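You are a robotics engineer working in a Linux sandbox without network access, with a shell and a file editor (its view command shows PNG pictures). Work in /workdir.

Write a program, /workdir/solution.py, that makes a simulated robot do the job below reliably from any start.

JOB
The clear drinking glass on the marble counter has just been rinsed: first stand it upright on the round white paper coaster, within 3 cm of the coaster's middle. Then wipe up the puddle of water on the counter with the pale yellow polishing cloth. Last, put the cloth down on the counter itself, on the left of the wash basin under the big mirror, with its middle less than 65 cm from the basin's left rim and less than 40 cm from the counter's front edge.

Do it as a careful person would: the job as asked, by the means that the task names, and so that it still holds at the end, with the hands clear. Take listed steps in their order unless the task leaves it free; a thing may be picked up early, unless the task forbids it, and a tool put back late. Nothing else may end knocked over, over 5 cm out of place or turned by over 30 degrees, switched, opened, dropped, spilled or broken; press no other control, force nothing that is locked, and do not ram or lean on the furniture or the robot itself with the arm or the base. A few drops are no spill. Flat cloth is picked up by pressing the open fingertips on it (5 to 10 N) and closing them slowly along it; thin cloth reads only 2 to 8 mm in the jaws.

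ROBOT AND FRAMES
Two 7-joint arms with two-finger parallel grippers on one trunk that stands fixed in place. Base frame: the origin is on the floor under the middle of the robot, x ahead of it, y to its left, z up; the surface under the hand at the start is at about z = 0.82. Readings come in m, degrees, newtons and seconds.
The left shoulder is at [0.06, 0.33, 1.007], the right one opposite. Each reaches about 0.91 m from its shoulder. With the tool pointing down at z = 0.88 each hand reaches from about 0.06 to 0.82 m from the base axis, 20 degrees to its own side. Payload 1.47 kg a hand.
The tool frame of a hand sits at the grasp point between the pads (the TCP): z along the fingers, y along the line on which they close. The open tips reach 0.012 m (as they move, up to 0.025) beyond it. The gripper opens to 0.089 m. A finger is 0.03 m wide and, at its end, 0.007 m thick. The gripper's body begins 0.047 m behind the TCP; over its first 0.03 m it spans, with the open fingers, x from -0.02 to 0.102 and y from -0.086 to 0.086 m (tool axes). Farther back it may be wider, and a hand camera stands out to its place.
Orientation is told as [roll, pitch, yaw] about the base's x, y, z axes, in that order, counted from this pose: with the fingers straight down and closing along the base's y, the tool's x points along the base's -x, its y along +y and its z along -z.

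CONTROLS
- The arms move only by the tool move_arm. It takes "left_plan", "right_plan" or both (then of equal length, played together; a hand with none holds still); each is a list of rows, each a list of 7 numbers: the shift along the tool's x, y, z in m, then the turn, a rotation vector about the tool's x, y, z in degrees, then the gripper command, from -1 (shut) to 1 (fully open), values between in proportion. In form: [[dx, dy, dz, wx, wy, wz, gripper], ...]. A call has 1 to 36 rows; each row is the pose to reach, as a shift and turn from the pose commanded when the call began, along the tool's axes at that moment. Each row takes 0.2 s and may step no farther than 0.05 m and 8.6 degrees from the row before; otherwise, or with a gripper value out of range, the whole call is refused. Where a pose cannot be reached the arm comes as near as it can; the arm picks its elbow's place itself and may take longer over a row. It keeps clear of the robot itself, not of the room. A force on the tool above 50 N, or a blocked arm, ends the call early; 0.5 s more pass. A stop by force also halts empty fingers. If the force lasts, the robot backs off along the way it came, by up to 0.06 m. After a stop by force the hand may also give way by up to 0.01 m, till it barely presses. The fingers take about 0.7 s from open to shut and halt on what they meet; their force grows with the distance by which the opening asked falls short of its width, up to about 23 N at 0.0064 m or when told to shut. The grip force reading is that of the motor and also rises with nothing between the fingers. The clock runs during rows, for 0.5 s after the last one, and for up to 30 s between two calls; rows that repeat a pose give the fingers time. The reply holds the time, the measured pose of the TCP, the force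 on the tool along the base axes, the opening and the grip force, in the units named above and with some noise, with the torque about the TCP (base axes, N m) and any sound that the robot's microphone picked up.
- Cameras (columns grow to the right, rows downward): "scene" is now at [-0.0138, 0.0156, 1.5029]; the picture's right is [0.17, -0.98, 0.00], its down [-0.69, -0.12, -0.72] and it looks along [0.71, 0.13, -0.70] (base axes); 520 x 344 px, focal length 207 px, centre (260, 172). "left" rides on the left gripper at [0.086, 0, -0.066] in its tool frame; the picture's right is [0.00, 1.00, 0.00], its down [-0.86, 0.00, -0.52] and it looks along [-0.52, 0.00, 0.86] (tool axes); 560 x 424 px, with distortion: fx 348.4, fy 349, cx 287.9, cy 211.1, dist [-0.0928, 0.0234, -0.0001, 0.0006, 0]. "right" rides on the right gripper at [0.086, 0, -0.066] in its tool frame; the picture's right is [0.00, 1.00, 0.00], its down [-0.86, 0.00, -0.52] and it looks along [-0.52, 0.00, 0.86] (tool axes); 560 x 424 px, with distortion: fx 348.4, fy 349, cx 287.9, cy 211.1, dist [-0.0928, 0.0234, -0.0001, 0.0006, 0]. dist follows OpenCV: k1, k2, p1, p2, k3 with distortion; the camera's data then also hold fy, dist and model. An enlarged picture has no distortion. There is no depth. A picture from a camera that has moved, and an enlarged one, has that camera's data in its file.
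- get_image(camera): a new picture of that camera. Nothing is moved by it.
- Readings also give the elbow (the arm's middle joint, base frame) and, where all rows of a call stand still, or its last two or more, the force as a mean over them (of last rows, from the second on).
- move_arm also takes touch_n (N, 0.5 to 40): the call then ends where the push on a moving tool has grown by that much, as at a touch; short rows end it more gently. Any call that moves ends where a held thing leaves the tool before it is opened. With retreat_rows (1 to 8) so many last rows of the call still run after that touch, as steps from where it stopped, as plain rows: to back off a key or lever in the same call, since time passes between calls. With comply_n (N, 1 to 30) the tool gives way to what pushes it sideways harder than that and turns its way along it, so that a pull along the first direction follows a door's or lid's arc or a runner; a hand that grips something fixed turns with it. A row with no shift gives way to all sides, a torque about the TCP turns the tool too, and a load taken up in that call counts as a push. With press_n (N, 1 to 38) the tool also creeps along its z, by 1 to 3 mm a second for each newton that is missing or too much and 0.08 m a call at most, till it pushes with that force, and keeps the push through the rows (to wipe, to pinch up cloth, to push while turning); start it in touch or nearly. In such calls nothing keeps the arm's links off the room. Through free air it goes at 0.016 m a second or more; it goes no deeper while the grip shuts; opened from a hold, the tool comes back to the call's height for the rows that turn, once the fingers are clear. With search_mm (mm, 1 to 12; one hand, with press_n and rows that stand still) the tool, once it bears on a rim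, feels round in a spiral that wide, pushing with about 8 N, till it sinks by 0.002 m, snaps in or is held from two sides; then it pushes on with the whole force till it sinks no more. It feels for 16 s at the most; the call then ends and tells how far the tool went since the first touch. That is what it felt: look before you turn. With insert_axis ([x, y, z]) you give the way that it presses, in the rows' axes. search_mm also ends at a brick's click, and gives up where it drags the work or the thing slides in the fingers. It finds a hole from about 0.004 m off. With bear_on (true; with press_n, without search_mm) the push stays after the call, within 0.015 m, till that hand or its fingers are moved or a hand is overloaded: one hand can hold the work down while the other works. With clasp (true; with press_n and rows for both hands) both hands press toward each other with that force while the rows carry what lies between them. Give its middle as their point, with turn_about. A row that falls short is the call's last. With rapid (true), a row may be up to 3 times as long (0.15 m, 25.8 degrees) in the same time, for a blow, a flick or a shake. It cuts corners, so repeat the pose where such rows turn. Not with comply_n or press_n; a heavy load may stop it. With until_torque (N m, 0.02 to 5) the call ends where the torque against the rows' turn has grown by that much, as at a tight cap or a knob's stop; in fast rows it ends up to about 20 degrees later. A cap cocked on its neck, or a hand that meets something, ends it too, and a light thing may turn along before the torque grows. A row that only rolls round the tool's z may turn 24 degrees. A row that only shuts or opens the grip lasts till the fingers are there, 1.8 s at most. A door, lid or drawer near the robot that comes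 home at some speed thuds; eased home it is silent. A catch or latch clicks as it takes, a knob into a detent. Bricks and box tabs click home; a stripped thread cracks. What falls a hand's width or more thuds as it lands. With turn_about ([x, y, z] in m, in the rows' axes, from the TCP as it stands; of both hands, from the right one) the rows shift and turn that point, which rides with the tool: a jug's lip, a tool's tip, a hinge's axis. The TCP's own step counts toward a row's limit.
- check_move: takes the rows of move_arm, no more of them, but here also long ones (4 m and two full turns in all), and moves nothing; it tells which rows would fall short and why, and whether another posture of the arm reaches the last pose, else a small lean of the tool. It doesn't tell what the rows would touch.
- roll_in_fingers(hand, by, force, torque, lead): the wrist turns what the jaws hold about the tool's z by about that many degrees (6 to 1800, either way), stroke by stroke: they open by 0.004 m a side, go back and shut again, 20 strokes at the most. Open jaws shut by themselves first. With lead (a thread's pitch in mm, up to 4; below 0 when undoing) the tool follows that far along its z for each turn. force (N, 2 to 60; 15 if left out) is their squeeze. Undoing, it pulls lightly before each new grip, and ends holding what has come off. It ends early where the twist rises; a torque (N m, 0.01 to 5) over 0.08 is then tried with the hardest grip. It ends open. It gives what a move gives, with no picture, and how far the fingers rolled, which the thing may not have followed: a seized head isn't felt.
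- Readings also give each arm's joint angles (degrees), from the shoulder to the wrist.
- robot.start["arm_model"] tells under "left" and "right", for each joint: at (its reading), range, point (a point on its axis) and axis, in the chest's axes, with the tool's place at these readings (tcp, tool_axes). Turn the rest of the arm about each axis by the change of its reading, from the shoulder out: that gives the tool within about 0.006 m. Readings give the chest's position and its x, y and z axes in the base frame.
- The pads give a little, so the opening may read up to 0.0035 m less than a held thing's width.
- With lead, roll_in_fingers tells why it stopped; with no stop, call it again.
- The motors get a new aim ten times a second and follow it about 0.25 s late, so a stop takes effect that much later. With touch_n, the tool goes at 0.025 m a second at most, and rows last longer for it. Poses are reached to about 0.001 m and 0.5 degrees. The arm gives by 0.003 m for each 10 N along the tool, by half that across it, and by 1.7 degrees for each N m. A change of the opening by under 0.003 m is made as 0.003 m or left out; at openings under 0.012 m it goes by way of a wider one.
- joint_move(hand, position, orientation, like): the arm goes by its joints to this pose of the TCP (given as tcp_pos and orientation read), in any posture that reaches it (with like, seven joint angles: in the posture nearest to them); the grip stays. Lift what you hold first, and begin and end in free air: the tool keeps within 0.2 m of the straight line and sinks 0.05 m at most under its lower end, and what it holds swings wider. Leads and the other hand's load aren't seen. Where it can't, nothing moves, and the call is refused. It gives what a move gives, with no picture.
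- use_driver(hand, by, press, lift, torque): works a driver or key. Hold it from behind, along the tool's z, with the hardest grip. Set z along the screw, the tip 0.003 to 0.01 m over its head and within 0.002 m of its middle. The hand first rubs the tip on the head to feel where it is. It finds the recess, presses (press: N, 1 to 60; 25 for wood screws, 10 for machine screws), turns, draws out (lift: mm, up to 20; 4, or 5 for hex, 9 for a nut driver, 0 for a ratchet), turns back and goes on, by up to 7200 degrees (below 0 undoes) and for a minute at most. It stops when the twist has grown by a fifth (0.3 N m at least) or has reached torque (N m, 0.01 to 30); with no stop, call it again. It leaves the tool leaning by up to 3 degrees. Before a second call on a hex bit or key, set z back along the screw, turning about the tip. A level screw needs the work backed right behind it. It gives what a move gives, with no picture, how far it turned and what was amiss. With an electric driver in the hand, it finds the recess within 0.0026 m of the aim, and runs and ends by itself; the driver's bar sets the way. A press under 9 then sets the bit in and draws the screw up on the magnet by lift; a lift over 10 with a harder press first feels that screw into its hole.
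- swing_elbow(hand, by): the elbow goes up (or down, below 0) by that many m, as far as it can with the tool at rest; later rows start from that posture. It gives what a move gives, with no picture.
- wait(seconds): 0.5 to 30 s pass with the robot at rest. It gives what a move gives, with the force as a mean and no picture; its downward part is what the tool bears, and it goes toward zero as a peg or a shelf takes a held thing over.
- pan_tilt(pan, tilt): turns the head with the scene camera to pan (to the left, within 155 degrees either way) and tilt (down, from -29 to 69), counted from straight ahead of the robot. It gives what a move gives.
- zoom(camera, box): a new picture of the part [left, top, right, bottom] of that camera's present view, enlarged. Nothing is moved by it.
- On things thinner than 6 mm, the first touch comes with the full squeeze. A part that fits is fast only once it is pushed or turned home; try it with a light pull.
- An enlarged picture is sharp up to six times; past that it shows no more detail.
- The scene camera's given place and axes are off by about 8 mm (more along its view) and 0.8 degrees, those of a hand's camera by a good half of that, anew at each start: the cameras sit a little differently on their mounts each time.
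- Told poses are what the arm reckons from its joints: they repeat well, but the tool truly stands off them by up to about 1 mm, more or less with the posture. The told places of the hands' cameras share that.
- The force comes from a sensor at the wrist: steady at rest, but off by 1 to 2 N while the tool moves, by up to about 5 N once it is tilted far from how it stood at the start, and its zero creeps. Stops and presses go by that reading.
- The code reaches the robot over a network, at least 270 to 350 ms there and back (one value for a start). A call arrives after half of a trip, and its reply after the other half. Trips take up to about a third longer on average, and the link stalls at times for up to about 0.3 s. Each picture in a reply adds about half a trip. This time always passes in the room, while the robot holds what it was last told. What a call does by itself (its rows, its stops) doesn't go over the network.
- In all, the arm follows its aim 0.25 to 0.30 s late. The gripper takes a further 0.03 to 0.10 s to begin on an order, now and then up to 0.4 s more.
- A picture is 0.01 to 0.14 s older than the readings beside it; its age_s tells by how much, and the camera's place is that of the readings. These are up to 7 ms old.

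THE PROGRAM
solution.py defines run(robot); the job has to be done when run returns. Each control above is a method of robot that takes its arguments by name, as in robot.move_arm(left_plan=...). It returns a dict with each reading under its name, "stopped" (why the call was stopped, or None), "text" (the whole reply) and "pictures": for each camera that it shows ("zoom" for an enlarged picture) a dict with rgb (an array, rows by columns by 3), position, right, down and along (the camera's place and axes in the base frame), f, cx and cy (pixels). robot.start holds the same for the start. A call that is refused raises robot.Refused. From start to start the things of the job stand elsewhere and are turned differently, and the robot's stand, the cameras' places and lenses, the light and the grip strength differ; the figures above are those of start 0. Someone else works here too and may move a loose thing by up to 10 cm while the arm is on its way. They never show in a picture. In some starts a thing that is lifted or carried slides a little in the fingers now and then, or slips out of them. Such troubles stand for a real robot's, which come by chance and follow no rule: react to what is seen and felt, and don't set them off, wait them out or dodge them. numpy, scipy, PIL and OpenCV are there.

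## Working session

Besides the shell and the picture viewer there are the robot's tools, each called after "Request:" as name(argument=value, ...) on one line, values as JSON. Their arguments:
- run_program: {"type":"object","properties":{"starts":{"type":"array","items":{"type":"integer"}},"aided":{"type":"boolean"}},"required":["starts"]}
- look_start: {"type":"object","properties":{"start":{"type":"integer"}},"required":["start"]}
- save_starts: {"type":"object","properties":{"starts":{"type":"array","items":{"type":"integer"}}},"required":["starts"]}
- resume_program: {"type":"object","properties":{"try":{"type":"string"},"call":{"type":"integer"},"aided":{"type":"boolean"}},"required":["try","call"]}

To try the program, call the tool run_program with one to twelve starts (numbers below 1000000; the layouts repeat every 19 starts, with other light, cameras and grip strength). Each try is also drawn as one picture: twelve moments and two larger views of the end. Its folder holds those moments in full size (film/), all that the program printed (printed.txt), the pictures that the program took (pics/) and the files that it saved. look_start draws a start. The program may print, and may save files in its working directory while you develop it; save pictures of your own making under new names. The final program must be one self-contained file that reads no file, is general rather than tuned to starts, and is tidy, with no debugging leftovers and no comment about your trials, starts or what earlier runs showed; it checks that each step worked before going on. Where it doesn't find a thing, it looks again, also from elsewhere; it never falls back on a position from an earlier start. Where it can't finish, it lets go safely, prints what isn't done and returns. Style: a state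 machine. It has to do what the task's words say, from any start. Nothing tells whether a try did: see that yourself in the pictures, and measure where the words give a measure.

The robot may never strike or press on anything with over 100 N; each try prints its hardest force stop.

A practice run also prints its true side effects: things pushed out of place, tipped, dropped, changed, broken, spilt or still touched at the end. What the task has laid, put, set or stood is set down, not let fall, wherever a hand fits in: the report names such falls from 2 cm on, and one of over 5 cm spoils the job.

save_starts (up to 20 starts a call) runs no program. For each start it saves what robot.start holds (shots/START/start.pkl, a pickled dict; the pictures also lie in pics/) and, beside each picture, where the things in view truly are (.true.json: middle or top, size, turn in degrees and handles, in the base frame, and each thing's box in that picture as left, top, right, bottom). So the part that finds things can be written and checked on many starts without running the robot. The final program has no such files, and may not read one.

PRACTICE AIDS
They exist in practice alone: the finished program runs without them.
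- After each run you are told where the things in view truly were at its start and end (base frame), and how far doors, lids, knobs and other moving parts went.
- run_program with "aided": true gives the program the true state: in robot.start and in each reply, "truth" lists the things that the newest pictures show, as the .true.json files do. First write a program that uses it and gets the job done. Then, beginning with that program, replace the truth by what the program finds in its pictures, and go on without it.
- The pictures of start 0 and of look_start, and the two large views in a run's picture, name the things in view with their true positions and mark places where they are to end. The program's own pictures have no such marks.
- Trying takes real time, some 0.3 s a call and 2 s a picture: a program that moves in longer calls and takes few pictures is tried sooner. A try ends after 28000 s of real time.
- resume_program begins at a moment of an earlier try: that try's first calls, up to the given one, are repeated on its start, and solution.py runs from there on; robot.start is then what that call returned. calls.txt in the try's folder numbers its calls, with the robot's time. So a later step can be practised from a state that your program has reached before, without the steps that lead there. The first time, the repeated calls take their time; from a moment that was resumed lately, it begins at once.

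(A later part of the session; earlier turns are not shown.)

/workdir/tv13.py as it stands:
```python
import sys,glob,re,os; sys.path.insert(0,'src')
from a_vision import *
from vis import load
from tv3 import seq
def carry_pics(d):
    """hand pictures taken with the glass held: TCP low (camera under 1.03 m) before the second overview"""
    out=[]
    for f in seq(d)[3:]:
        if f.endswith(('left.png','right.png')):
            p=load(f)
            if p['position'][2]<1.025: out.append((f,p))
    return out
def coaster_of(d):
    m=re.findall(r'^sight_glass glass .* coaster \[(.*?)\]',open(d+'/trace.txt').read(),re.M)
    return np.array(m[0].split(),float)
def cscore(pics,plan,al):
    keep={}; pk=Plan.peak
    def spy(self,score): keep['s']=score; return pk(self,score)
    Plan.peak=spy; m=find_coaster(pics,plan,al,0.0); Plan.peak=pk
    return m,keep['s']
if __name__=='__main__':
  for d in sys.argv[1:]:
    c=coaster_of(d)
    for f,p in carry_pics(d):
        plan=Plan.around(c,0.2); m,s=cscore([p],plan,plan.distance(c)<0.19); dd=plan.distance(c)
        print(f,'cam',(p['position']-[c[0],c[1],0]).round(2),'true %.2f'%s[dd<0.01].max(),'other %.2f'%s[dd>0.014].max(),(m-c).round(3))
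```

```bash
cd /workdir && ls && ls runs | tail -30 && cat dry.py
```

```text
build.sh
collect.py
data.py
dry.py
exp.py
kin.py
learn.py
lib0.py
mont.py
per.py
pics
runs
shots
solution.py
src
src_011
start0
summ.py
t1.py
t2.py
t3.py
t4.py
tco.py
tg2.py
tg3.py
tglass.py
tmp
tv1.py
tv10.py
tv11.py
tv12.py
tv13.py
tv14.py
tv15.py
tv2.py
tv3.py
tv4.py
tv5.py
tv6.py
tv7.py
tv8.py
tv9.py
vis.py
012_start25
012_start26
012_start27
013_start36
013_start37
013_start38
013_start39
013_start40
013_start41
013_start42
013_start43
013_start44
013_start45
014_start46
014_start47
014_start48
014_start49
014_start50
015_start51
015_start52
015_start53
015_start54
015_start55
015_start56
015_start57
015_start58
015_start59
015_start60
015_start61
015_start62
from tv3 import *
tiles=[]
for d in sys.argv[1:]:
    ov,lone=groups(d); W=find_worktop(ov[0]); pl=Plan(0.2,0.9,-0.55,0.6,0.002)
    P=find_puddle(ov[0],pl,on_worktop(pl,W)&(pl.y<W.rim+0.4)); f=Plan.around(P.mean(0),0.13,0.001)
    t,s=f.view(ov[-1],0.82); t=blur(t-np.median(t[s],0),0.8)
    im=cv2.cvtColor(np.clip(150+t[...,0]*600,0,255).astype(np.uint8),cv2.COLOR_GRAY2BGR)[::-1,::-1][:260,:260].copy()
    cv2.putText(im,d.split('start')[1],(3,14),0,0.5,(0,0,255)); tiles.append(im)
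while len(tiles)%6: tiles.append(tiles[0]*0)
cv2.imwrite('tmp/dry.png',np.vstack([np.hstack(tiles[i:i+6]) for i in range(0,len(tiles),6)]))
```

```bash
cd /workdir && cat solution.py | sed -n 1,520p
```

```text
"""Stand the glass on the coaster, wipe up the puddle, and lay the cloth beside the basin.

Lengths are in metres in the base frame, angles in degrees. Pictures are resampled to
level planes (a Plan), where round things are round and have their true size. A "tone" is
a pixel's logarithmic (brightness, green - red, blue - green), so that the difference of
two tones depends neither on the light nor on a camera's colour cast.
"""
from collections import Counter, namedtuple

import cv2
import numpy as np
from scipy import ndimage
from scipy.spatial.transform import Rotation

COUNTER_Z = 0.82
COASTER_RADIUS = 0.05
GLASS_RIM_Z = 0.908
# The circles of the standing glass: height, radius and weight in the match.
GLASS_RINGS = ((GLASS_RIM_Z, 0.043, 1.0), (0.826, 0.039, 0.7), (0.830, 0.027, 0.7),
               (0.850, 0.041, 0.5))
WATER_TONE = np.array([-0.125, 0.045])      # brightness and green - red against dry marble

Worktop = namedtuple("Worktop", "edge rim basin_front marble")


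# ---------------------------------------------------------------- pictures

def project(picture, points):
    """Pixel coordinates of base-frame points."""
    offset = np.asarray(points, np.float32) - np.float32(picture["position"])
    depth = np.maximum(offset @ np.float32(picture["along"]), 1e-3)
    x = offset @ np.float32(picture["right"]) / depth
    y = offset @ np.float32(picture["down"]) / depth
    if picture.get("dist") is not None:
        k1, k2, p1, p2, k3 = map(float, picture["dist"])
        r2 = np.minimum(x * x + y * y, 2.0)
        radial = 1 + r2 * (k1 + r2 * (k2 + r2 * k3))
        x, y = (x * radial + 2 * p1 * x * y + p2 * (r2 + 2 * x * x),
                y * radial + p1 * (r2 + 2 * y * y) + 2 * p2 * x * y)
    return np.stack([picture["cx"] + picture["f"] * x,
                     picture["cy"] + picture.get("fy", picture["f"]) * y], -1)


def box_around(picture, spots):
    """The pixel box that holds these spots of the counter."""
    pixels = project(picture, [(x, y, COUNTER_Z) for x, y in spots])
    pixels = pixels.clip(0, picture["rgb"].shape[1::-1])
    return [int(v) for v in (*pixels.min(axis=0), *pixels.max(axis=0))]


def blur(image, sigma):
    return cv2.GaussianBlur(np.float32(image), (0, 0), sigma)


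def correlate(image, kernel):
    return cv2.filter2D(np.float32(image), -1, np.float32(kernel), borderType=cv2.BORDER_CONSTANT)


def grow(mask, cells):
    disc = cv2.getStructuringElement(cv2.MORPH_ELLIPSE, (2 * cells + 1, 2 * cells + 1))
    return cv2.dilate(np.uint8(mask), disc) > 0


def shrink(mask, cells):
    return ~grow(~mask, cells)


def depth_inside(mask):
    """For each cell of a mask, the distance in cells to its outline."""
    return ndimage.distance_transform_edt(np.pad(mask, 1))[1:-1, 1:-1]


def thickest_blob(mask):
    mask = ndimage.binary_fill_holes(mask)
    labels = ndimage.label(mask)[0]
    return mask & (labels == labels.flat[np.argmax(depth_inside(mask))])


class Plan:
    """A level raster: rows run along x, columns along y."""

    def __init__(self, x0, x1, y0, y1, cell):
        self.cell = cell
        self.x, self.y = np.meshgrid(np.arange(x0, x1, cell), np.arange(y0, y1, cell),
                                     indexing="ij")

    @classmethod
    def around(cls, point, half, cell=0.001):
        return cls(point[0] - half, point[0] + half, point[1] - half, point[1] + half, cell)

    def distance(self, point):
        return np.hypot(self.x - point[0], self.y - point[1])

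    def points(self, mask):
        return np.column_stack([self.x[mask], self.y[mask]])

    def area(self, mask):
        return mask.sum() * self.cell ** 2

    def peak(self, score):
        index = np.unravel_index(np.argmax(score), score.shape)
        return np.array([self.x[index], self.y[index]]), float(score[index])

    def view(self, pictures, z):
        """The tones on the plane at height z, each from the first picture that shows it."""
        points = np.dstack([self.x, self.y, np.full_like(self.x, z)])
        rgb = np.zeros(points.shape, np.float32)
        seen = np.zeros(self.x.shape, bool)
        for picture in pictures:
            u, v = np.moveaxis(np.float32(project(picture, points) - 0.5), -1, 0)
            image = np.float32(picture["rgb"])
            new = ~seen & (u > 1) & (v > 1) & (u < image.shape[1] - 2) & (v < image.shape[0] - 2)
            pixels_per_cell = picture["f"] * self.cell / (picture["position"][2] - z)
            if pixels_per_cell > 1.3:
                image = blur(image, 0.4 * pixels_per_cell)
            rgb[new] = cv2.remap(image, u, v, cv2.INTER_LINEAR)[new]
            seen |= new
        red, green, blue = np.moveaxis(np.log(rgb + 4), -1, 0)
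        return np.dstack([(red + green + blue) / 3, green - red, blue - green]), seen

    def in_front_of(self, picture, z, centre, radius):
        """The cells at height z through which the camera sees a disc on the counter."""
        camera = np.asarray(picture["position"])
        scale = (camera[2] - z) / (camera[2] - COUNTER_Z)
        return self.distance(camera[:2] + (centre - camera[:2]) * scale) < radius * scale

    def detail(self, pictures, fine, coarse):
        """The pattern of light on the counter, between two grades of blur."""
        light = self.view(pictures, COUNTER_Z)[0][..., 0]
        return blur(light, fine) - blur(light, coarse)


def unchanged(before, after, spot):
    """Whether a spot on the counter looks as it did, seen from the same place."""
    plan = Plan.around(spot, 0.1, 0.002)
    old, new = [plan.detail(pictures, 1, 4)[plan.distance(spot) < 0.07]
                for pictures in (before, after)]
    return np.corrcoef(old, new)[0, 1] > 0.95


# ---------------------------------------------------------------- the counter

def is_marble(tone):
    """Pale stone, given tones relative to the marble's."""
    return (tone[..., 0] > -0.6) & (np.abs(tone[..., 1]) < 0.12) & (tone[..., 2] > -0.2)


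def steepest_rise(profile, places, width=12):
    """Where a profile steps up the most, and by how much."""
    step = np.convolve(profile, np.r_[np.ones(width), -np.ones(width)] / width, "valid")
    best = int(np.argmax(step))
    return float(places[best + width]), float(step[best])


def find_worktop(pictures):
    """The counter's front edge, the basin's left and front rims, and the marble's tone."""
    plan = Plan(0.15, 0.85, -0.70, 0.30, 0.002)
    xs, ys = plan.x[:, 0], plan.y[0]
    tone, seen = plan.view(pictures, COUNTER_Z)
    marble = np.median(tone[(plan.distance((0.5, 0.0)) < 0.2) & seen], axis=0)
    tone = tone - marble
    cabinet = (is_marble(tone)[:, np.abs(ys) < 0.2].mean(axis=1) < 0.5) & (xs < 0.5)
    if not cabinet.any():
        return None
    edge = float(xs[cabinet].max()) + 0.02      # the slab's front face shows below its edge
    blue = tone[..., 2]                         # the basin is less blue than the marble
    across = np.median(blue[(xs > edge + 0.16) & (xs < edge + 0.36)], axis=0)
    beside = (ys > -0.52) & (ys < -0.1)
    rim, contrast = steepest_rise(across[beside], ys[beside])
    if contrast < 0.02:
        return None
    along = np.median(blue[:, (ys > rim - 0.16) & (ys < rim - 0.03)], axis=1)
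    front = (xs > edge + 0.03) & (xs < edge + 0.25)
    return Worktop(edge, rim, steepest_rise(-along[front], xs[front])[0], marble)


def on_worktop(plan, worktop):
    """The cells where something can stand."""
    basin = (plan.y < worktop.rim) & (plan.x > worktop.basin_front)
    return (plan.x > worktop.edge) & (plan.x < worktop.edge + 0.48) & ~basin


# ---------------------------------------------------------------- glass and coaster

def usable_cells(tone, seen):
    """The seen cells, without the dark fingers and what lies right beside them."""
    if not seen.any():
        return seen
    return shrink(seen & (tone[..., 0] > np.percentile(tone[seen, 0], 70) - 1.0), 4)


def ring_kernel(radius, width):
    """A thin ring of sum one (radius and width in cells), and its cells' bearings."""
    reach = int(radius + 4 * width)
    x, y = np.mgrid[-reach:reach + 1, -reach:reach + 1]
    ring = np.exp(-0.5 * ((np.hypot(x, y) - radius) / width) ** 2)
    return ring / ring.sum(), np.arctan2(y, x)


def ring_match(light, usable, radius):
    """How well fine lines, however faint, follow a circle about each cell (up to 1)."""
    if not usable.any():
        return np.zeros(light.shape)
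    gx, gy = np.gradient(blur(light, 0.9) - blur(light, 1.8))
    energy = gx * gx + gy * gy
    weight = usable / (energy + 0.7 * np.median(energy[usable]) + 1e-9)
    ring, bearing = ring_kernel(radius, 1.3)
    match = (correlate((gx * gx - gy * gy) * weight, ring * np.cos(2 * bearing))
             + correlate(2 * gx * gy * weight, ring * np.sin(2 * bearing)))
    return np.maximum(match, 0)


def find_coaster(pictures, plan, allowed, least):
    """The coaster's middle: a sharp circle that is bluer inside than the marble outside."""
    tone, seen = plan.view(pictures, COUNTER_Z)
    usable = usable_cells(tone, seen)
    if not usable.any():
        return None
    radius = COASTER_RADIUS / plan.cell
    gx, gy = np.gradient(blur(tone[..., 1] + tone[..., 2], 1.5))
    slope = np.hypot(gx, gy)
    weight = usable / (slope + 2 * np.median(slope[usable]) + 1e-9)
    ring, bearing = ring_kernel(radius, 1.5)
    bluer = -(correlate(gx * weight, ring * np.cos(bearing))
              + correlate(gy * weight, ring * np.sin(bearing)))
    score = np.sqrt(np.maximum(bluer, 0) * ring_match(tone[..., 0], usable, radius))
    middle, best = plan.peak(score * allowed)
    return middle if best > least else None


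def glass_candidates(pictures, plan, allowed, coaster):
    """The three best places for the upright glass, as (middle, score), best first.

    Each circle of the glass is matched at its own height and counts by how much of it is
    in view. The coaster is blanked out, since its circles resemble those of the glass.
    """
    total = weights = 0.0
    for z, radius, weight in GLASS_RINGS:
        tone, seen = plan.view(pictures, z)
        usable = usable_cells(tone, seen)
        if coaster is not None:
            usable &= ~plan.in_front_of(pictures[0], z, coaster, COASTER_RADIUS + 0.006)
        visible = correlate(usable, ring_kernel(radius / plan.cell, 1.3)[0]).clip(0, 1)
        match = ring_match(tone[..., 0], usable, radius / plan.cell) / np.maximum(visible, 0.7)
        total = total + weight * visible * np.log(match + 0.02)
        weights = weights + weight * visible
    in_view = weights / sum(ring[2] for ring in GLASS_RINGS)
    score = (np.exp(total / (weights + 1e-6)) - 0.02) * np.sqrt(in_view) * allowed
    candidates = []
    for _ in range(3):
        candidates.append(plan.peak(score))
        score = score * (plan.distance(candidates[-1][0]) > 0.03)
    return candidates


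# ---------------------------------------------------------------- water and cloth

def wet_cells(pictures, plan):
    """Where the marble is darker and greener than round about, as it is under water."""
    tone, seen = plan.view(pictures, COUNTER_Z)
    tone = blur(tone - np.median(tone[seen], axis=0), 1.2)
    stone = shrink(is_marble(tone) & seen, 2)
    coarse = (tone[..., :2] * stone[..., None])[::4, ::4]
    dry = cv2.resize(ndimage.median_filter(coarse, size=(23, 23, 1)), seen.shape[::-1])
    water = (tone[..., :2] - dry) / WATER_TONE
    wet = stone & (water.min(axis=2) > 0.3) & (water.mean(axis=2) > 0.5)
    return grow(shrink(wet, 1), 1)


def find_puddle(pictures, plan, allowed):
    """The points that the thickest wet patch covers."""
    puddle = thickest_blob(wet_cells(pictures, plan) & allowed)
    return plan.points(puddle) if plan.area(puddle) > 0.0015 else None


def outline_left(before, after, plan, allowed):
    """The share of the puddle's outline that still shows, seen from the same place."""
    puddle = thickest_blob(wet_cells(before, plan) & allowed)
    outline = grow(puddle, 3) & ~shrink(puddle, 3)
    old, new = [plan.detail(pictures, 0.7, 2)[outline] for pictures in (before, after)]
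    return float(old @ new / (old @ old + 1e-9))


def cloth_cells(pictures, plan, z, marble):
    """The thickest pale yellow patch on the plane at height z, and the cells in view."""
    tone, seen = plan.view(pictures, z)
    light, green, blue = np.moveaxis(blur(tone - marble, 0.8), -1, 0)
    seen &= light > -1.3
    yellow = seen & (1.5 * green - blue > 0.14) & (green > -0.08) & (green < 0.2) & (blue < -0.03)
    return thickest_blob(grow(shrink(yellow, 2), 2)), seen


def is_cloth(plan, patch):
    """Tells the cloth from the narrow glints of brass fittings, which have nearly its colour."""
    return depth_inside(patch).max() * plan.cell > 0.028


def cloth_height(first, second, plan):
    """The height at which two views, each (pictures, marble), agree best, and how well."""
    agreement = []
    heights = COUNTER_Z + np.arange(0.005, 0.16, 0.01)
    for z in heights:
        (one, seen_one), (two, seen_two) = [cloth_cells(pictures, plan, z, marble)
                                            for pictures, marble in (first, second)]
        both = seen_one & seen_two
        agreement.append((one & two & both).sum() / max(((one | two) & both).sum(), 1))
    return float(heights[np.argmax(agreement)]), float(max(agreement))


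def pinch_spot(plan, cloth):
    """Where to pinch: just behind a flat cloth's near edge, or in the middle of a heap."""
    if plan.area(cloth) < 0.028:
        return plan.peak(blur(depth_inside(cloth), 2))[0]
    y = plan.y[cloth].mean()
    return np.array([plan.x[cloth & (np.abs(plan.y - y) < 0.03)].min() + 0.045, y])


# ---------------------------------------------------------------- arms

ROW_TIME = 0.2
TURN_SPEED = 40.0
CLEAR_Z = 0.97                              # the fingertips pass over the glass and the box
CAMERA_PLACE = np.array([0.086, 0.0, -0.066])
CAMERA_AXIS = np.array([-0.52, 0.0, 0.854])
VIEW_TILTS = (31, 38, 45, 52)               # at the first, the hand camera looks straight down
FINGERS_DOWN = np.diag([1.0, -1.0, -1.0])


class Interrupted(Exception):
    """A step did not go as planned."""


def tool_axes(heading, tilt, roll=0.0):
    """The tool's axes: its camera side faces heading, and the fingers lean that way by tilt."""
    turn = Rotation.from_euler("ZYX", [heading, -tilt, roll], degrees=True)
    return turn.as_matrix() @ FINGERS_DOWN


def direction(heading):
    return np.array([np.cos(np.radians(heading)), np.sin(np.radians(heading))])


def bearing(start, end):
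    return float(np.degrees(np.arctan2(end[1] - start[1], end[0] - start[0])))


def apart(one, other):
    return float(np.hypot(one[0] - other[0], one[1] - other[1]))


def at(point, z):
    return np.array([point[0], point[1], z])


class Arm:
    """One arm, moved to poses in the base frame; angles are (heading, tilt, roll)."""

    def __init__(self, robot, name, side):
        self.robot, self.name, self.side = robot, name, side
        self.shoulder = np.array([0.06, side * 0.33, 1.007])
        self.rest = np.array([0.30, side * 0.67, 1.13]), np.array([side * 55.0, 0.0, 0.0])
        self.reply = robot.start
        self.grip = 1.0
        self.wall_side = 1                  # pinch the glass's left wall, or with -1 its right

    def reading(self, key):
        return np.array(self.reply[f"{self.name}_{key}"])

    @property
    def position(self):
        return self.reading("tcp_pos")

    @property
    def axes(self):
        turn = Rotation.from_euler("xyz", self.reading("orientation"), degrees=True)
        return turn.as_matrix() @ np.diag([-1.0, 1.0, -1.0])

    @property
    def angles(self):
        turn = Rotation.from_matrix(self.axes @ FINGERS_DOWN)
        return turn.as_euler("ZYX", degrees=True) * [1, -1, 1]

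    @property
    def upward_force(self):
        return float(self.reading("ft_force")[2])

    @property
    def holds_something(self):
        return self.grip < -0.99 and self.reading("opening") > 0.0012

    def facing(self, point, tilt):
        return np.array([bearing(self.shoulder, point), tilt, 0.0])

    def reach_margin(self, position, angles):
        """How far the wrist stays inside its range at this pose; below zero, it is outside."""
        wrist = (position - 0.247 * tool_axes(*angles)[:, 2]
                 - 0.076 * tool_axes(*self.facing(position, angles[1]))[:, 0])
        stretch = np.linalg.norm(wrist - self.shoulder)
        return min(0.635 - stretch, stretch - 0.2)

    def rows(self, poses):
        """Rows of move_arm for a list of (position, angles, grip)."""
        origin, to_tool = self.position, self.axes.T
        return [np.r_[to_tool @ (position - origin),
                      Rotation.from_matrix(to_tool @ tool_axes(*angles)).as_rotvec(degrees=True),
                      grip].tolist() for position, angles, grip in poses]

    def follow(self, poses, **options):
        """Run through the poses. Tells whether a touch that was asked for ended the move."""
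        for first in range(0, len(poses), 36):
            part = poses[first:first + 36]
            self.reply = self.robot.move_arm(**{f"{self.name}_plan": self.rows(part)}, **options)
            self.grip = part[-1][2]
            if self.reply["stopped"]:
                if "touch_n" in options:
                    return True
                raise Interrupted(self.reply["stopped"])
        return False

    def move(self, position=None, angles=None, grip=None, speed=0.2, rows=1, hold=0, **options):
        """Go in a straight line; what is left out stays as it is."""
        start = np.r_[self.position, self.angles, self.grip]
        end = np.r_[start[:3] if position is None else position,
                    start[3:6] if angles is None else angles,
                    self.grip if grip is None else grip]
        seconds = max(np.linalg.norm((end - start)[:3]) / speed,
                      np.abs(end - start)[3:6].sum() / TURN_SPEED)
        line = np.linspace(start, end, max(rows, int(np.ceil(seconds / ROW_TIME))) + 1)[1:]
        return self.follow([(p[:3], p[3:6], p[6]) for p in [*line, *[end] * hold]], **options)

    def squeeze(self):
        """Shut the nearly closed fingers, and again from a little wider if they hold weakly."""
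        for attempt in range(3):
            if attempt:
                self.move(grip=-0.6, rows=3)
            self.move(grip=-1.0, hold=1)
            if self.reading("grip_force") > 13:
                return

    def rise(self, z):
        if self.position[2] < z - 0.01:
            self.move(at(self.position, z), speed=0.1)

    def park(self):
        if np.linalg.norm(self.position - self.rest[0]) > 0.03:
            self.rise(CLEAR_Z)
            self.move(*self.rest, grip=1.0)

    def unfolding(self):
        """Rows from the start pose to the rest pose, turning away from the last joint's limit."""
        position, angles = self.rest
        way = -np.sign(self.reading("joint angles")[6]) * self.side
        start = np.r_[self.position, self.angles]
        start[3] = angles[0] - way * ((way * (angles[0] - start[3])) % 360)
        line = np.linspace(start, np.r_[position, angles], 35)[1:]
        return self.rows([(p[:3], p[3:], 1.0) for p in line])

    def picture(self):
        return self.robot.get_image(camera=self.name)["pictures"][self.name]

    def close_up(self, whole, spot):
        """An enlarged, and so less grainy, picture of a spot on the counter."""
        box = box_around(whole, [spot + 0.08 * direction(angle) for angle in range(0, 360, 30)])
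        return self.robot.zoom(camera=self.name, box=box)["pictures"]["zoom"]

    def view_pose(self, point, height):
        """A pose with the camera aimed at the point from that height, as steeply as can be."""
        for tilt in VIEW_TILTS:
            angles = self.facing(point, tilt)
            axes = tool_axes(*angles)
            along = axes @ CAMERA_AXIS
            position = point + along * height / along[2] - axes @ CAMERA_PLACE
            near = np.linalg.norm(position - self.shoulder) < 0.5
            if near or self.reach_margin(position, angles) > 0:
                break
        return position, angles

    def look_at(self, point, height):
        self.move(*self.view_pose(point, height), grip=1.0)
        return self.picture()

    def wall_pinch(self, glass, tilt, raised=0.0):
        """The pose with one finger inside the glass and one outside, as deep as the hand allows."""
        angles = self.facing(glass, tilt)
        depth = min(0.03, direction(tilt) @ [0.047, -0.02] - 0.01)
        wall = glass + 0.04 * direction(angles[0] + 90 * self.wall_side)
        return at(wall, GLASS_RIM_Z - depth + raised), angles

    def pinch_margin(self, glass, tilt):
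        return min(self.reach_margin(*self.wall_pinch(glass, tilt, raised)) for raised in (0, 0.08))


# ---------------------------------------------------------------- the job

GLASS = "stand the glass on the coaster"
PUDDLE = "wipe up the puddle"
CLOTH = "put the cloth down left of the basin"

HEAD_POSES = ((0, 52), (8, 48), (-8, 56))
MOST_VISITS = 8                             # to any one state
MOST_SETBACKS = 4                           # in any one state
GLASS_LIFT = 0.025
CENTRED = 0.02                              # the glass's greatest offset that is let stand
CLOTH_HANG = 0.23                           # how far the cloth hangs below the fingers
CLOTH_TRAIL = np.array([0.05, 0.0])         # from the fingers to the middle of the laid cloth
CLOTH_TILT = 30.0
DROP_MARGIN = 0.025                         # round the puddle, for drops that are pushed aside


class Job:
    """The state machine: each state is a method that returns the next state, or None."""

    def __init__(self, robot):
        self.robot = robot
        self.left, self.right = Arm(robot, "left", 1), Arm(robot, "right", -1)
        self.arm = self.right               # the arm at work; the other one is parked
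        self.todo = [GLASS, PUDDLE, CLOTH]
        self.visits, self.setbacks = Counter(), Counter()
        self.held = None                    # GLASS or CLOTH while it is in the fingers
        self.head_shift = np.zeros(3)       # puts the head camera in the hands' frame
```

```bash
cd /workdir && cat solution.py | sed -n 520,990p
```

```text
        self.head_shift = np.zeros(3)       # puts the head camera in the hands' frame
        self.pictures = []
        self.worktop = self.coaster = self.glass = self.puddle = None
        self.glass_guesses = []
        self.tilt = self.empty_force = None
        self.wet_pictures = self.hand_marble = None
        self.cloth_view = self.cloth_spot = None

    def run(self):
        state = self.unfold
        while state is not None:
            name = state.__name__
            self.visits[name] += 1
            if self.visits[name] > MOST_VISITS or self.setbacks[name] >= MOST_SETBACKS:
                print(f"Giving up at {name}.")
                break
            try:
                state = state()
            except (Interrupted, self.robot.Refused) as trouble:
                print(f"{name}: {trouble}")
                self.setbacks[name] += 1
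                state = self.recover
        self.withdraw()
        print("Not done: " + "; ".join(self.todo) + "." if self.todo else "All done.")

    # ------------------------------------------------------------ shared steps

    def use(self, arm):
        if arm is not self.arm:
            self.arm.park()
            self.arm = arm
        return arm

    def look(self, spot, height=0.28):
        """A hand camera's picture of a spot on the counter."""
        point = at(spot, COUNTER_Z)
        if self.arm.view_pose(point, height)[1][1] > VIEW_TILTS[0]:
            self.use(self.left if spot[1] > 0 else self.right)
        return self.arm.look_at(point, height)

    def search_spots(self):
        """Spots whose views together cover the counter left of the basin."""
        return [np.array([self.worktop.edge + x, self.worktop.rim + y])
                for y in (0.05, 0.3, 0.55, 0.8) for x in (0.12, 0.32)]

    def turn_head(self, attempt):
        pan, tilt = HEAD_POSES[attempt % len(HEAD_POSES)]
        self.robot.pan_tilt(pan=pan, tilt=tilt)

    def shifted(self, picture):
        return {**picture, "position": np.asarray(picture["position"]) + self.head_shift}

    def close_up(self, whole, xs, ys):
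        """An enlarged head picture of a rectangle on the counter."""
        box = box_around(whole, [(x, y) for x in xs for y in ys])
        return self.shifted(self.robot.zoom(camera="scene", box=box)["pictures"]["zoom"])

    def overview(self):
        """Park the hands and picture the counter from the head: close-ups, then the whole."""
        self.left.park()
        self.right.park()
        whole = self.shifted(self.robot.get_image(camera="scene")["pictures"]["scene"])
        self.pictures = [self.close_up(whole, xs, ys) for xs in ((0.24, 0.62), (0.55, 1.05))
                         for ys in ((-0.2, 0.2), (0.12, 0.5), (-0.5, -0.12))] + [whole]

    def done(self, step):
        self.todo = [other for other in self.todo if other != step]

    def next_step(self):
        if self.held == CLOTH:
            return self.wipe if PUDDLE in self.todo else self.lay_cloth
        if GLASS in self.todo:
            return self.survey
        if self.puddle is None:
            return self.sight_puddle
        return self.seek_cloth if CLOTH in self.todo else None

    # ------------------------------------------------------------ looking round

    def unfold(self):
        """Take both hands out of the head's view, with their cameras facing outward."""
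        reply = self.robot.move_arm(left_plan=self.left.unfolding(),
                                    right_plan=self.right.unfolding())
        self.left.reply = self.right.reply = reply
        if reply["stopped"]:
            raise Interrupted(reply["stopped"])
        return self.survey

    def survey(self):
        """Find the counter's outline, and roughly the coaster and the glass."""
        self.turn_head(self.visits["survey"] - 1)
        self.overview()
        self.worktop = find_worktop(self.pictures) or self.worktop
        if self.worktop is None:
            return self.survey
        if self.glass is not None and self.head_sees_glass_placed():
            self.done(GLASS)
            return self.next_step()
        plan = Plan(0.2, 0.9, -0.55, 0.6, 0.001)
        allowed = on_worktop(plan, self.worktop)
        self.coaster = find_coaster(self.pictures, plan, allowed, 0.42)
        candidates = glass_candidates(self.pictures, plan, allowed, self.coaster)
        self.glass_guesses = [middle for middle, _ in candidates]
        if self.coaster is not None:
            self.choose_grasp(self.glass_guesses[0])
        return self.sight_coaster

    # ------------------------------------------------------------ the glass

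    def choose_grasp(self, glass):
        """Take the arm and the tilt that reach the glass, and if possible the coaster, best."""
        def merit(choice):
            arm, tilt = choice
            here, there = arm.pinch_margin(glass, tilt), arm.pinch_margin(self.coaster, tilt)
            return min(here, there, 0.04) - 0.0005 * tilt - (here < 0) + 0.004 * (arm is self.arm)

        arm, self.tilt = max(((arm, tilt) for arm in (self.left, self.right)
                              for tilt in (15, 20, 25, 30, 35)), key=merit)
        self.use(arm)

    def coaster_in(self, pictures, spot, least):
        plan = Plan.around(spot, 0.2)
        return find_coaster(pictures, plan, on_worktop(plan, self.worktop), least)

    def glass_in(self, pictures, spot, radius, coaster):
        """The glass within a radius of the spot, if one place stands out clearly."""
        plan = Plan.around(spot, radius + 0.06)
        allowed = on_worktop(plan, self.worktop) & (plan.distance(spot) < radius)
        (middle, best), (_, second), _ = glass_candidates(pictures, plan, allowed, coaster)
        return middle if best > max(0.1, 1.35 * second) else None

    def head_sees_glass_placed(self):
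        """Whether the last overview shows the glass, where it was left, centred on the coaster."""
        plan = Plan.around(self.glass, 0.12)
        coaster = find_coaster(self.pictures, plan, plan.distance(self.glass) < 0.05, 0.3)
        glass = None if coaster is None else self.glass_in(self.pictures, coaster, 0.08, coaster)
        return glass is not None and apart(glass, coaster) < CENTRED

    def sight_coaster(self):
        guesses = [] if self.coaster is None else [self.coaster]
        for spot in guesses + self.search_spots():
            found = self.coaster_in([self.look(spot)], spot, 0.42)
            if found is not None:
                self.coaster = found
                return self.sight_glass
        return self.survey

    def sight_glass(self):
        """Measure the glass from straight above."""
        for spot in self.glass_guesses + self.search_spots():
            found = self.glass_in([self.look(spot)], spot, 0.15, self.coaster)
            if found is not None and apart(found, spot) > 0.04:
                found = self.glass_in([self.look(found)], found, 0.15, self.coaster)
            if found is not None:
                self.glass = found
                self.glass_guesses = [found]
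                in_place = apart(found, self.coaster) < CENTRED
                return self.check_glass if in_place else self.grasp_glass
        return self.survey

    def grasp_glass(self):
        """Hover, make sure that the glass is still there, pinch its wall and lift it."""
        self.choose_grasp(self.glass)
        arm = self.arm
        position, angles = arm.wall_pinch(self.glass, self.tilt)
        if apart(arm.position, position) > 0.15:
            arm.move(at(position, CLEAR_Z + 0.04), angles)
        arm.move(at(position, CLEAR_Z - 0.01), angles, grip=0.1)
        self.empty_force = arm.upward_force
        bare_coaster = self.coaster if apart(self.glass, self.coaster) > 0.06 else None
        found = self.glass_in([arm.picture()], self.glass, 0.14, bare_coaster)
        if found is None or apart(found, self.glass) > 0.015:
            print("The glass is not under the hand; looking again.")
            self.glass_guesses = [self.glass] if found is None else [found, self.glass]
            return self.sight_glass
        position, angles = arm.wall_pinch(found, self.tilt)
        if arm.move(position, angles, speed=0.08, touch_n=5):
            arm.wall_side *= -1
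            raise Interrupted("a finger met something on its way into the glass")
        self.held = GLASS
        arm.move(grip=-0.55, rows=3)
        arm.squeeze()
        if not arm.holds_something:
            raise Interrupted("the fingers missed the glass")
        arm.move(position + [0, 0, GLASS_LIFT], speed=0.05, hold=1)
        self.glass = found
        self.feel_glass()
        return self.carry_glass

    def feel_glass(self):
        if not self.arm.holds_something or self.empty_force - self.arm.upward_force < 1.5:
            raise Interrupted("the glass does not hang in the fingers")

    def carry_glass(self):
        """Carry the glass low, a short way at a time, and follow the coaster if it has moved."""
        arm = self.arm
        legs = int(np.ceil(apart(self.glass, self.coaster) / 0.12 + 1e-6))
        for spot in np.linspace(self.glass, self.coaster, legs + 1)[1:]:
            if arm.pinch_margin(spot, self.tilt) < -0.01:
                raise Interrupted("the other arm has to take the glass on")
            arm.move(*arm.wall_pinch(spot, self.tilt, GLASS_LIFT), speed=0.1)
            self.glass = spot
            self.feel_glass()
        found = self.coaster_in([arm.picture()], self.coaster, 0.3)
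        if found is not None:               # else the fingers hide it, and check_glass decides
            self.coaster = found
        return self.carry_glass if apart(self.coaster, self.glass) > 0.008 else self.set_glass

    def set_glass(self):
        self.let_go()
        return self.check_glass

    def check_glass(self):
        """See from above that the glass stands in the middle of the coaster."""
        whole = self.look(self.glass, 0.26)
        pictures = [self.arm.close_up(whole, self.glass), whole]
        coaster = self.coaster_in(pictures, self.glass, 0.38)
        glass = self.glass_in(pictures, self.glass, 0.09, coaster)
        if coaster is None or glass is None:
            print("The hand camera does not show the glass on the coaster; looking again.")
            return self.survey
        self.coaster, self.glass = coaster, glass
        if apart(glass, coaster) > CENTRED:
            print("The glass stands off the coaster's middle.")
            return self.grasp_glass
        self.done(GLASS)
        return self.next_step()

    # ------------------------------------------------------------ the puddle

    def off_glass(self, plan):
        return on_worktop(plan, self.worktop) & (plan.distance(self.glass) > 0.075)

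    def sight_puddle(self):
        """Find the puddle from the head, then from the hand, which also corrects the head."""
        if self.visits["sight_puddle"] > 1:
            self.turn_head(self.visits["sight_puddle"] - 1)
        self.overview()
        plan = Plan(0.2, 0.9, -0.55, 0.6, 0.002)
        from_head = find_puddle(self.pictures, plan, self.off_glass(plan))
        if from_head is None:
            return self.sight_puddle
        spot = from_head.mean(axis=0)
        plan = Plan.around(spot, 0.15, 0.002)
        for aside in ((0, 0), (-0.04, 0.03), (-0.02, -0.05)):
            picture = self.use(self.right).look_at(at(spot + aside, COUNTER_Z), 0.28)
            from_hand = find_puddle([picture], plan, self.off_glass(plan))
            if from_hand is not None and 0.75 < len(from_hand) / len(from_head) < 1.33:
                break
        else:
            return self.sight_puddle
        tone, seen = plan.view([picture], COUNTER_Z)
        self.hand_marble = np.median(tone[seen], axis=0)
        shift = at(from_hand.mean(axis=0) - spot, 0.0)
        self.head_shift = self.head_shift + shift
        self.pictures = [{**p, "position": p["position"] + shift} for p in self.pictures]
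        self.worktop = find_worktop(self.pictures) or self.worktop
        self.wet_pictures = self.pictures
        self.puddle = from_head + shift[:2]
        return self.sight_cloth

    def stroke_path(self, heading, margin):
        """Lanes to and fro over the puddle and a margin round it, keeping off the glass."""
        frame = np.array([direction(heading), direction(heading + 90)])
        (near, low), (far, high) = np.percentile(self.puddle @ frame.T, [0, 100], axis=0)
        near, far = near - margin + 0.005, far + 0.015
        low, high = low - margin + 0.015, high + margin - 0.015
        lanes = np.linspace(low, high, 1 + max(int(np.ceil((high - low) / 0.035)), 1))
        path = []
        for index, lane in enumerate(lanes):
            path += [np.array([end, lane]) @ frame for end in ((far, near), (near, far))[index % 2]]
        return [self.glass + (point - self.glass) * max(1, 0.105 / apart(point, self.glass))
                for point in path]

    def wipe(self):
        """Lay the cloth on beside the puddle and rub it over, the hand's back to the glass."""
        arm = self.arm
        middle = self.puddle.mean(axis=0)
        outward = bearing(arm.shoulder, middle)
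        heading = float(np.clip(bearing(self.glass, middle), outward - 125, outward + 125))
        close, wide = self.stroke_path(heading, 0.0), self.stroke_path(heading, DROP_MARGIN)
        self.lower_cloth(close[0], heading)
        for points in (close[1:], close[-2::-1], wide, wide[-2::-1]):
            poses, last = [], arm.position
            for point in points:
                count = int(np.ceil(apart(last, point) / (0.07 * ROW_TIME) + 1e-6))
                line = np.linspace(last, at(point, last[2]), count + 1)[1:]
                poses += [(position, arm.angles, -1.0) for position in line]
                last = line[-1]
            arm.follow(poses, press_n=5)
            self.feel_cloth()
        return self.check_dry

    def wiped_area(self):
        middle = self.puddle.mean(axis=0)
        plan = Plan.around(middle, 0.14, 0.002)
        return plan, self.off_glass(plan) & (plan.distance(middle) < 0.09)

    def check_dry(self):
        """Hold the cloth aside and see from the head that the puddle's outline is gone."""
        self.arm.move(at(self.arm.position, COUNTER_Z + 0.15), speed=0.1)
        self.hang_cloth(self.lay_spot() - CLOTH_TRAIL, 0.0)
        x, y = self.puddle.mean(axis=0)
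        after = self.close_up(self.pictures[-1], (x - 0.15, x + 0.15), (y - 0.15, y + 0.15))
        left = outline_left(self.wet_pictures, [after], *self.wiped_area())
        print(f"After wiping, {max(left, 0):.0%} of the puddle's outline shows.")
        if left < 0.06:
            self.done(PUDDLE)
        return self.next_step()

    # ------------------------------------------------------------ the cloth

    def cloth_plan(self):
        """Where the cloth can show: the counter and what stands on it, but not the mirror."""
        edge, rim = self.worktop.edge, self.worktop.rim
        return Plan(edge - 0.1, edge + 0.65, rim - 0.15, rim + 0.9, 0.003)

    def seek_cloth(self):
        self.overview()
        return self.sight_cloth

    def sight_cloth(self):
        """Find the cloth and the height at which it lies, from two views."""
        arm = self.use(self.right)
        top = COUNTER_Z + 0.11
        plan = self.cloth_plan()
        first = self.pictures, self.worktop.marble
        spots = self.search_spots()
        while True:
            cloth = cloth_cells(first[0], plan, top, first[1])[0]
            if is_cloth(plan, cloth):
                break
            if not spots:
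                return self.seek_cloth
            first = [arm.look_at(at(spots.pop(0), top), 0.27)], self.hand_marble
        x, y = pinch_spot(plan, cloth)
        aim = np.array([min(x, self.worktop.edge + 0.5), y, top])       # clear of the mirror
        self.cloth_view = [arm.look_at(aim, 0.27)], self.hand_marble
        z, agreement = cloth_height(first, self.cloth_view, plan)
        cloth = cloth_cells(self.cloth_view[0], plan, z, self.hand_marble)[0]
        if agreement < 0.5 or not is_cloth(plan, cloth):
            print("The two views of the cloth disagree; looking again.")
            return self.seek_cloth
        self.cloth_spot = at(pinch_spot(plan, cloth), z)
        return self.pinch_cloth

    def pinch_cloth(self):
        """Press the open fingertips on the cloth, close them slowly, and lift it."""
        arm, spot = self.arm, self.cloth_spot
        angles = np.array([0.3 * bearing(arm.shoulder, spot), CLOTH_TILT, 0.0])
        while arm.reach_margin(spot + [0, 0, 0.03], angles) < 0 and angles[1] < 45:
            angles[1] += 5
        arm.move(at(spot, max(spot[2] + 0.06, CLEAR_Z)), angles, grip=1.0)
        z, agreement = cloth_height(self.cloth_view, ([arm.picture()], self.hand_marble),
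                                    Plan.around(spot, 0.2, 0.003))
        if agreement < 0.75 or abs(z - spot[2]) > 0.035:
            print("The cloth is not under the hand; looking again.")
            return self.seek_cloth
        if not arm.move(at(spot, max(spot[2] - 0.04, COUNTER_Z)), speed=0.05, touch_n=4):
            raise Interrupted("the fingers did not come down on the cloth")
        self.held = CLOTH
        arm.move(rows=4, press_n=7)
        arm.move(grip=-0.65, rows=17, press_n=7)
        arm.squeeze()
        self.feel_cloth()
        lifted = arm.position + [0, 0, CLOTH_HANG - 0.01]
        while arm.reach_margin(lifted, angles) < 0.005 and apart(lifted, arm.shoulder) > 0.5:
            lifted[:2] -= 0.01 * direction(bearing(arm.shoulder, lifted))
        arm.move(lifted, speed=0.1)
        self.feel_cloth()
        return self.next_step()

    def feel_cloth(self):
        if not self.arm.holds_something:
            raise Interrupted("the cloth is not in the fingers")

    def hang_cloth(self, point, heading):
        """Bring the hanging cloth to where lowering it to the point begins."""
        self.arm.move(at(point + 0.075 * direction(heading), COUNTER_Z + CLOTH_HANG),
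                      [heading, 0.0, 0.0], speed=0.15)
        self.feel_cloth()

    def lower_cloth(self, point, heading):
        """Lower the cloth on a slant, so that it trails out flat, until the fingers bear on it."""
        self.hang_cloth(point, heading)
        self.arm.move(at(point, COUNTER_Z + 0.06), speed=0.1)
        touched = self.arm.move(at(point, COUNTER_Z), speed=0.05, touch_n=3)
        self.feel_cloth()
        if not touched:
            raise Interrupted("the counter was not felt under the cloth")

    def lay_spot(self):
        """A free place for the cloth's middle, as near to the basin as leaves it room."""
        spots = [np.array([self.worktop.edge + 0.2, self.worktop.rim + y])
                 for y in (0.18, 0.15, 0.3, 0.4, 0.5)]
        return max(spots, key=lambda spot: min(apart(spot, self.glass), 0.2))

    def lay_cloth(self):
        self.lower_cloth(self.lay_spot() - CLOTH_TRAIL, 0.0)
        self.let_go()
        return self.check_cloth

    def check_cloth(self):
        """See that the cloth lies on the counter itself, and where the task wants it."""
        self.overview()
        plan = self.cloth_plan()
        cloth = cloth_cells(self.pictures, plan, COUNTER_Z + 0.01, self.worktop.marble)[0]
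        if not is_cloth(plan, cloth):
            return self.sight_cloth
        x, y = plan.points(cloth).mean(axis=0)
        from_edge, from_rim = x - self.worktop.edge, y - self.worktop.rim
        print(f"The cloth lies {from_rim:.2f} m from the rim and {from_edge:.2f} m from the edge.")
        if not (0.05 < from_rim < 0.6 and 0.05 < from_edge < 0.35
                and self.off_glass(plan)[cloth].mean() > 0.95):
            return self.sight_cloth
        self.done(CLOTH)
        return self.review

    def review(self):
        """With the hands and their shadows gone, see that the first two steps still hold."""
        plan, wiped = self.wiped_area()
        cloth = cloth_cells(self.pictures, plan, COUNTER_Z, self.worktop.marble)[0]
        if plan.area(wet_cells(self.pictures, plan) & wiped & ~grow(cloth, 18)) > 2e-4:
            print("There is still water on the counter.")
            self.todo = [PUDDLE, CLOTH]
        if not unchanged(self.wet_pictures, self.pictures, self.glass):
            self.todo.insert(0, GLASS)
            return self.check_glass
        return self.next_step()

    # ------------------------------------------------------------ letting go

    def let_go(self):
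        """Set down the glass if it is still held, open the fingers, and withdraw upward."""
        arm = self.arm
        if self.held == GLASS and arm.holds_something:
            standing = arm.wall_pinch(self.glass, self.tilt)[0][2]
            if self.empty_force - arm.upward_force > 1.0:
                arm.move(at(arm.position, standing - 0.012), speed=0.05, touch_n=3)
            arm.move(grip=-0.3, rows=6, hold=2)
        elif self.held == CLOTH:
            arm.move(grip=0.5, rows=8, hold=2)
        self.held = None
        arm.rise(CLEAR_Z)

    def recover(self):
        """Get the hand clear after an interruption, and take the job up where it stands."""
        self.left.reply = self.right.reply = self.robot.wait(seconds=0.5)
        if self.held == CLOTH and self.arm.holds_something:
            self.arm.rise(COUNTER_Z + CLOTH_HANG)
        else:
            self.let_go()
        return self.next_step()

    def withdraw(self):
        """End with empty hands, clear of the counter."""
        try:
            if self.held == CLOTH and self.arm.holds_something:
                self.lower_cloth(self.lay_spot() - CLOTH_TRAIL, 0.0)
            self.let_go()
            self.arm.park()
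        except (Interrupted, self.robot.Refused) as trouble:
            print(f"The hand could not withdraw fully: {trouble}")


def run(robot):
    Job(robot).run()
```

```bash
cd /workdir && python3 dry.py runs/015_* && cat tv14.py && python3 tv14.py runs/015_start62; cat runs/015_start62/printed.txt; ls runs/015_start62 runs/015_start62/pics
```

```text
import sys,glob,re,os; sys.path.insert(0,'src')
from a_vision import *
from vis import load
from tv3 import seq
from tv13 import cscore
for d in sys.argv[1:]:
    F=seq(d); T=re.findall(r'^check_glass glass \[(.*?)\] coaster \[(.*?)\]',open(d+'/trace.txt').read(),re.M) if os.path.exists(d+'/trace.txt') else None; k=0
    for i,f in enumerate(F[:-1]):
        if f.endswith(('left.png','right.png')) and F[i+1].endswith('zoom.png'):
            z=load(F[i+1])
            if z['position'][2]>1.3: continue
            w=load(f); g=z['position'][:2]+z['along'][:2]*(0.82-z['position'][2])/z['along'][2]
            s=f[5:]
            for pics in ([w],[z,w]):
                plan=Plan.around(g,0.2); m,sc=cscore(pics,plan,plan.distance(g)<0.19)
                p2=Plan.around(g,0.15); c=glass_candidates(pics,p2,p2.distance(g)<0.09,m)
                s+=' | coaster %.2f (%.2f) glass %.2f (%.2f) off %.3f'%(sc.max(),sc[plan.distance(m)>0.014].max(),c[0][1],c[1][1],np.linalg.norm(c[0][0]-m))
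            print(s)
015_start62/pics/036_right.png | coaster 0.30 (0.25) glass 0.15 (0.05) off 0.007 | coaster 0.36 (0.28) glass 0.20 (0.05) off 0.008
The hand camera does not show the glass on the coaster; looking again.
After wiping, 2% of the puddle's outline shows.
The cloth lies 0.17 m from the rim and 0.19 m from the edge.
All done.
runs/015_start62:
calls.txt
film
film.png
pics
printed.txt
solution.py

runs/015_start62/pics:
000_left.json
000_left.png
000_right.json
000_right.png
000_scene.json
000_scene.png
004_scene.json
004_scene.png
005_zoom.json
005_zoom.png
006_zoom.json
006_zoom.png
007_zoom.json
007_zoom.png
008_zoom.json
008_zoom.png
009_zoom.json
009_zoom.png
010_zoom.json
010_zoom.png
013_right.json
013_right.png
015_right.json
015_right.png
018_right.json
018_right.png
030_right.json
030_right.png
036_right.json
036_right.png
037_zoom.json
037_zoom.png
042_scene.json
042_scene.png
043_zoom.json
043_zoom.png
044_zoom.json
044_zoom.png
045_zoom.json
045_zoom.png
046_zoom.json
046_zoom.png
047_zoom.json
047_zoom.png
048_zoom.json
048_zoom.png
049_scene.json
049_scene.png
050_zoom.json
050_zoom.png
051_zoom.json
051_zoom.png
052_zoom.json
052_zoom.png
053_zoom.json
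053_zoom.png
054_zoom.json
054_zoom.png
055_zoom.json
055_zoom.png
058_right.json
058_right.png
060_right.json
060_right.png
063_right.json
063_right.png
089_zoom.json
089_zoom.png
098_scene.json
098_scene.png
099_zoom.json
099_zoom.png
100_zoom.json
100_zoom.png
101_zoom.json
101_zoom.png
102_zoom.json
102_zoom.png
103_zoom.json
103_zoom.png
104_zoom.json
104_zoom.png
```

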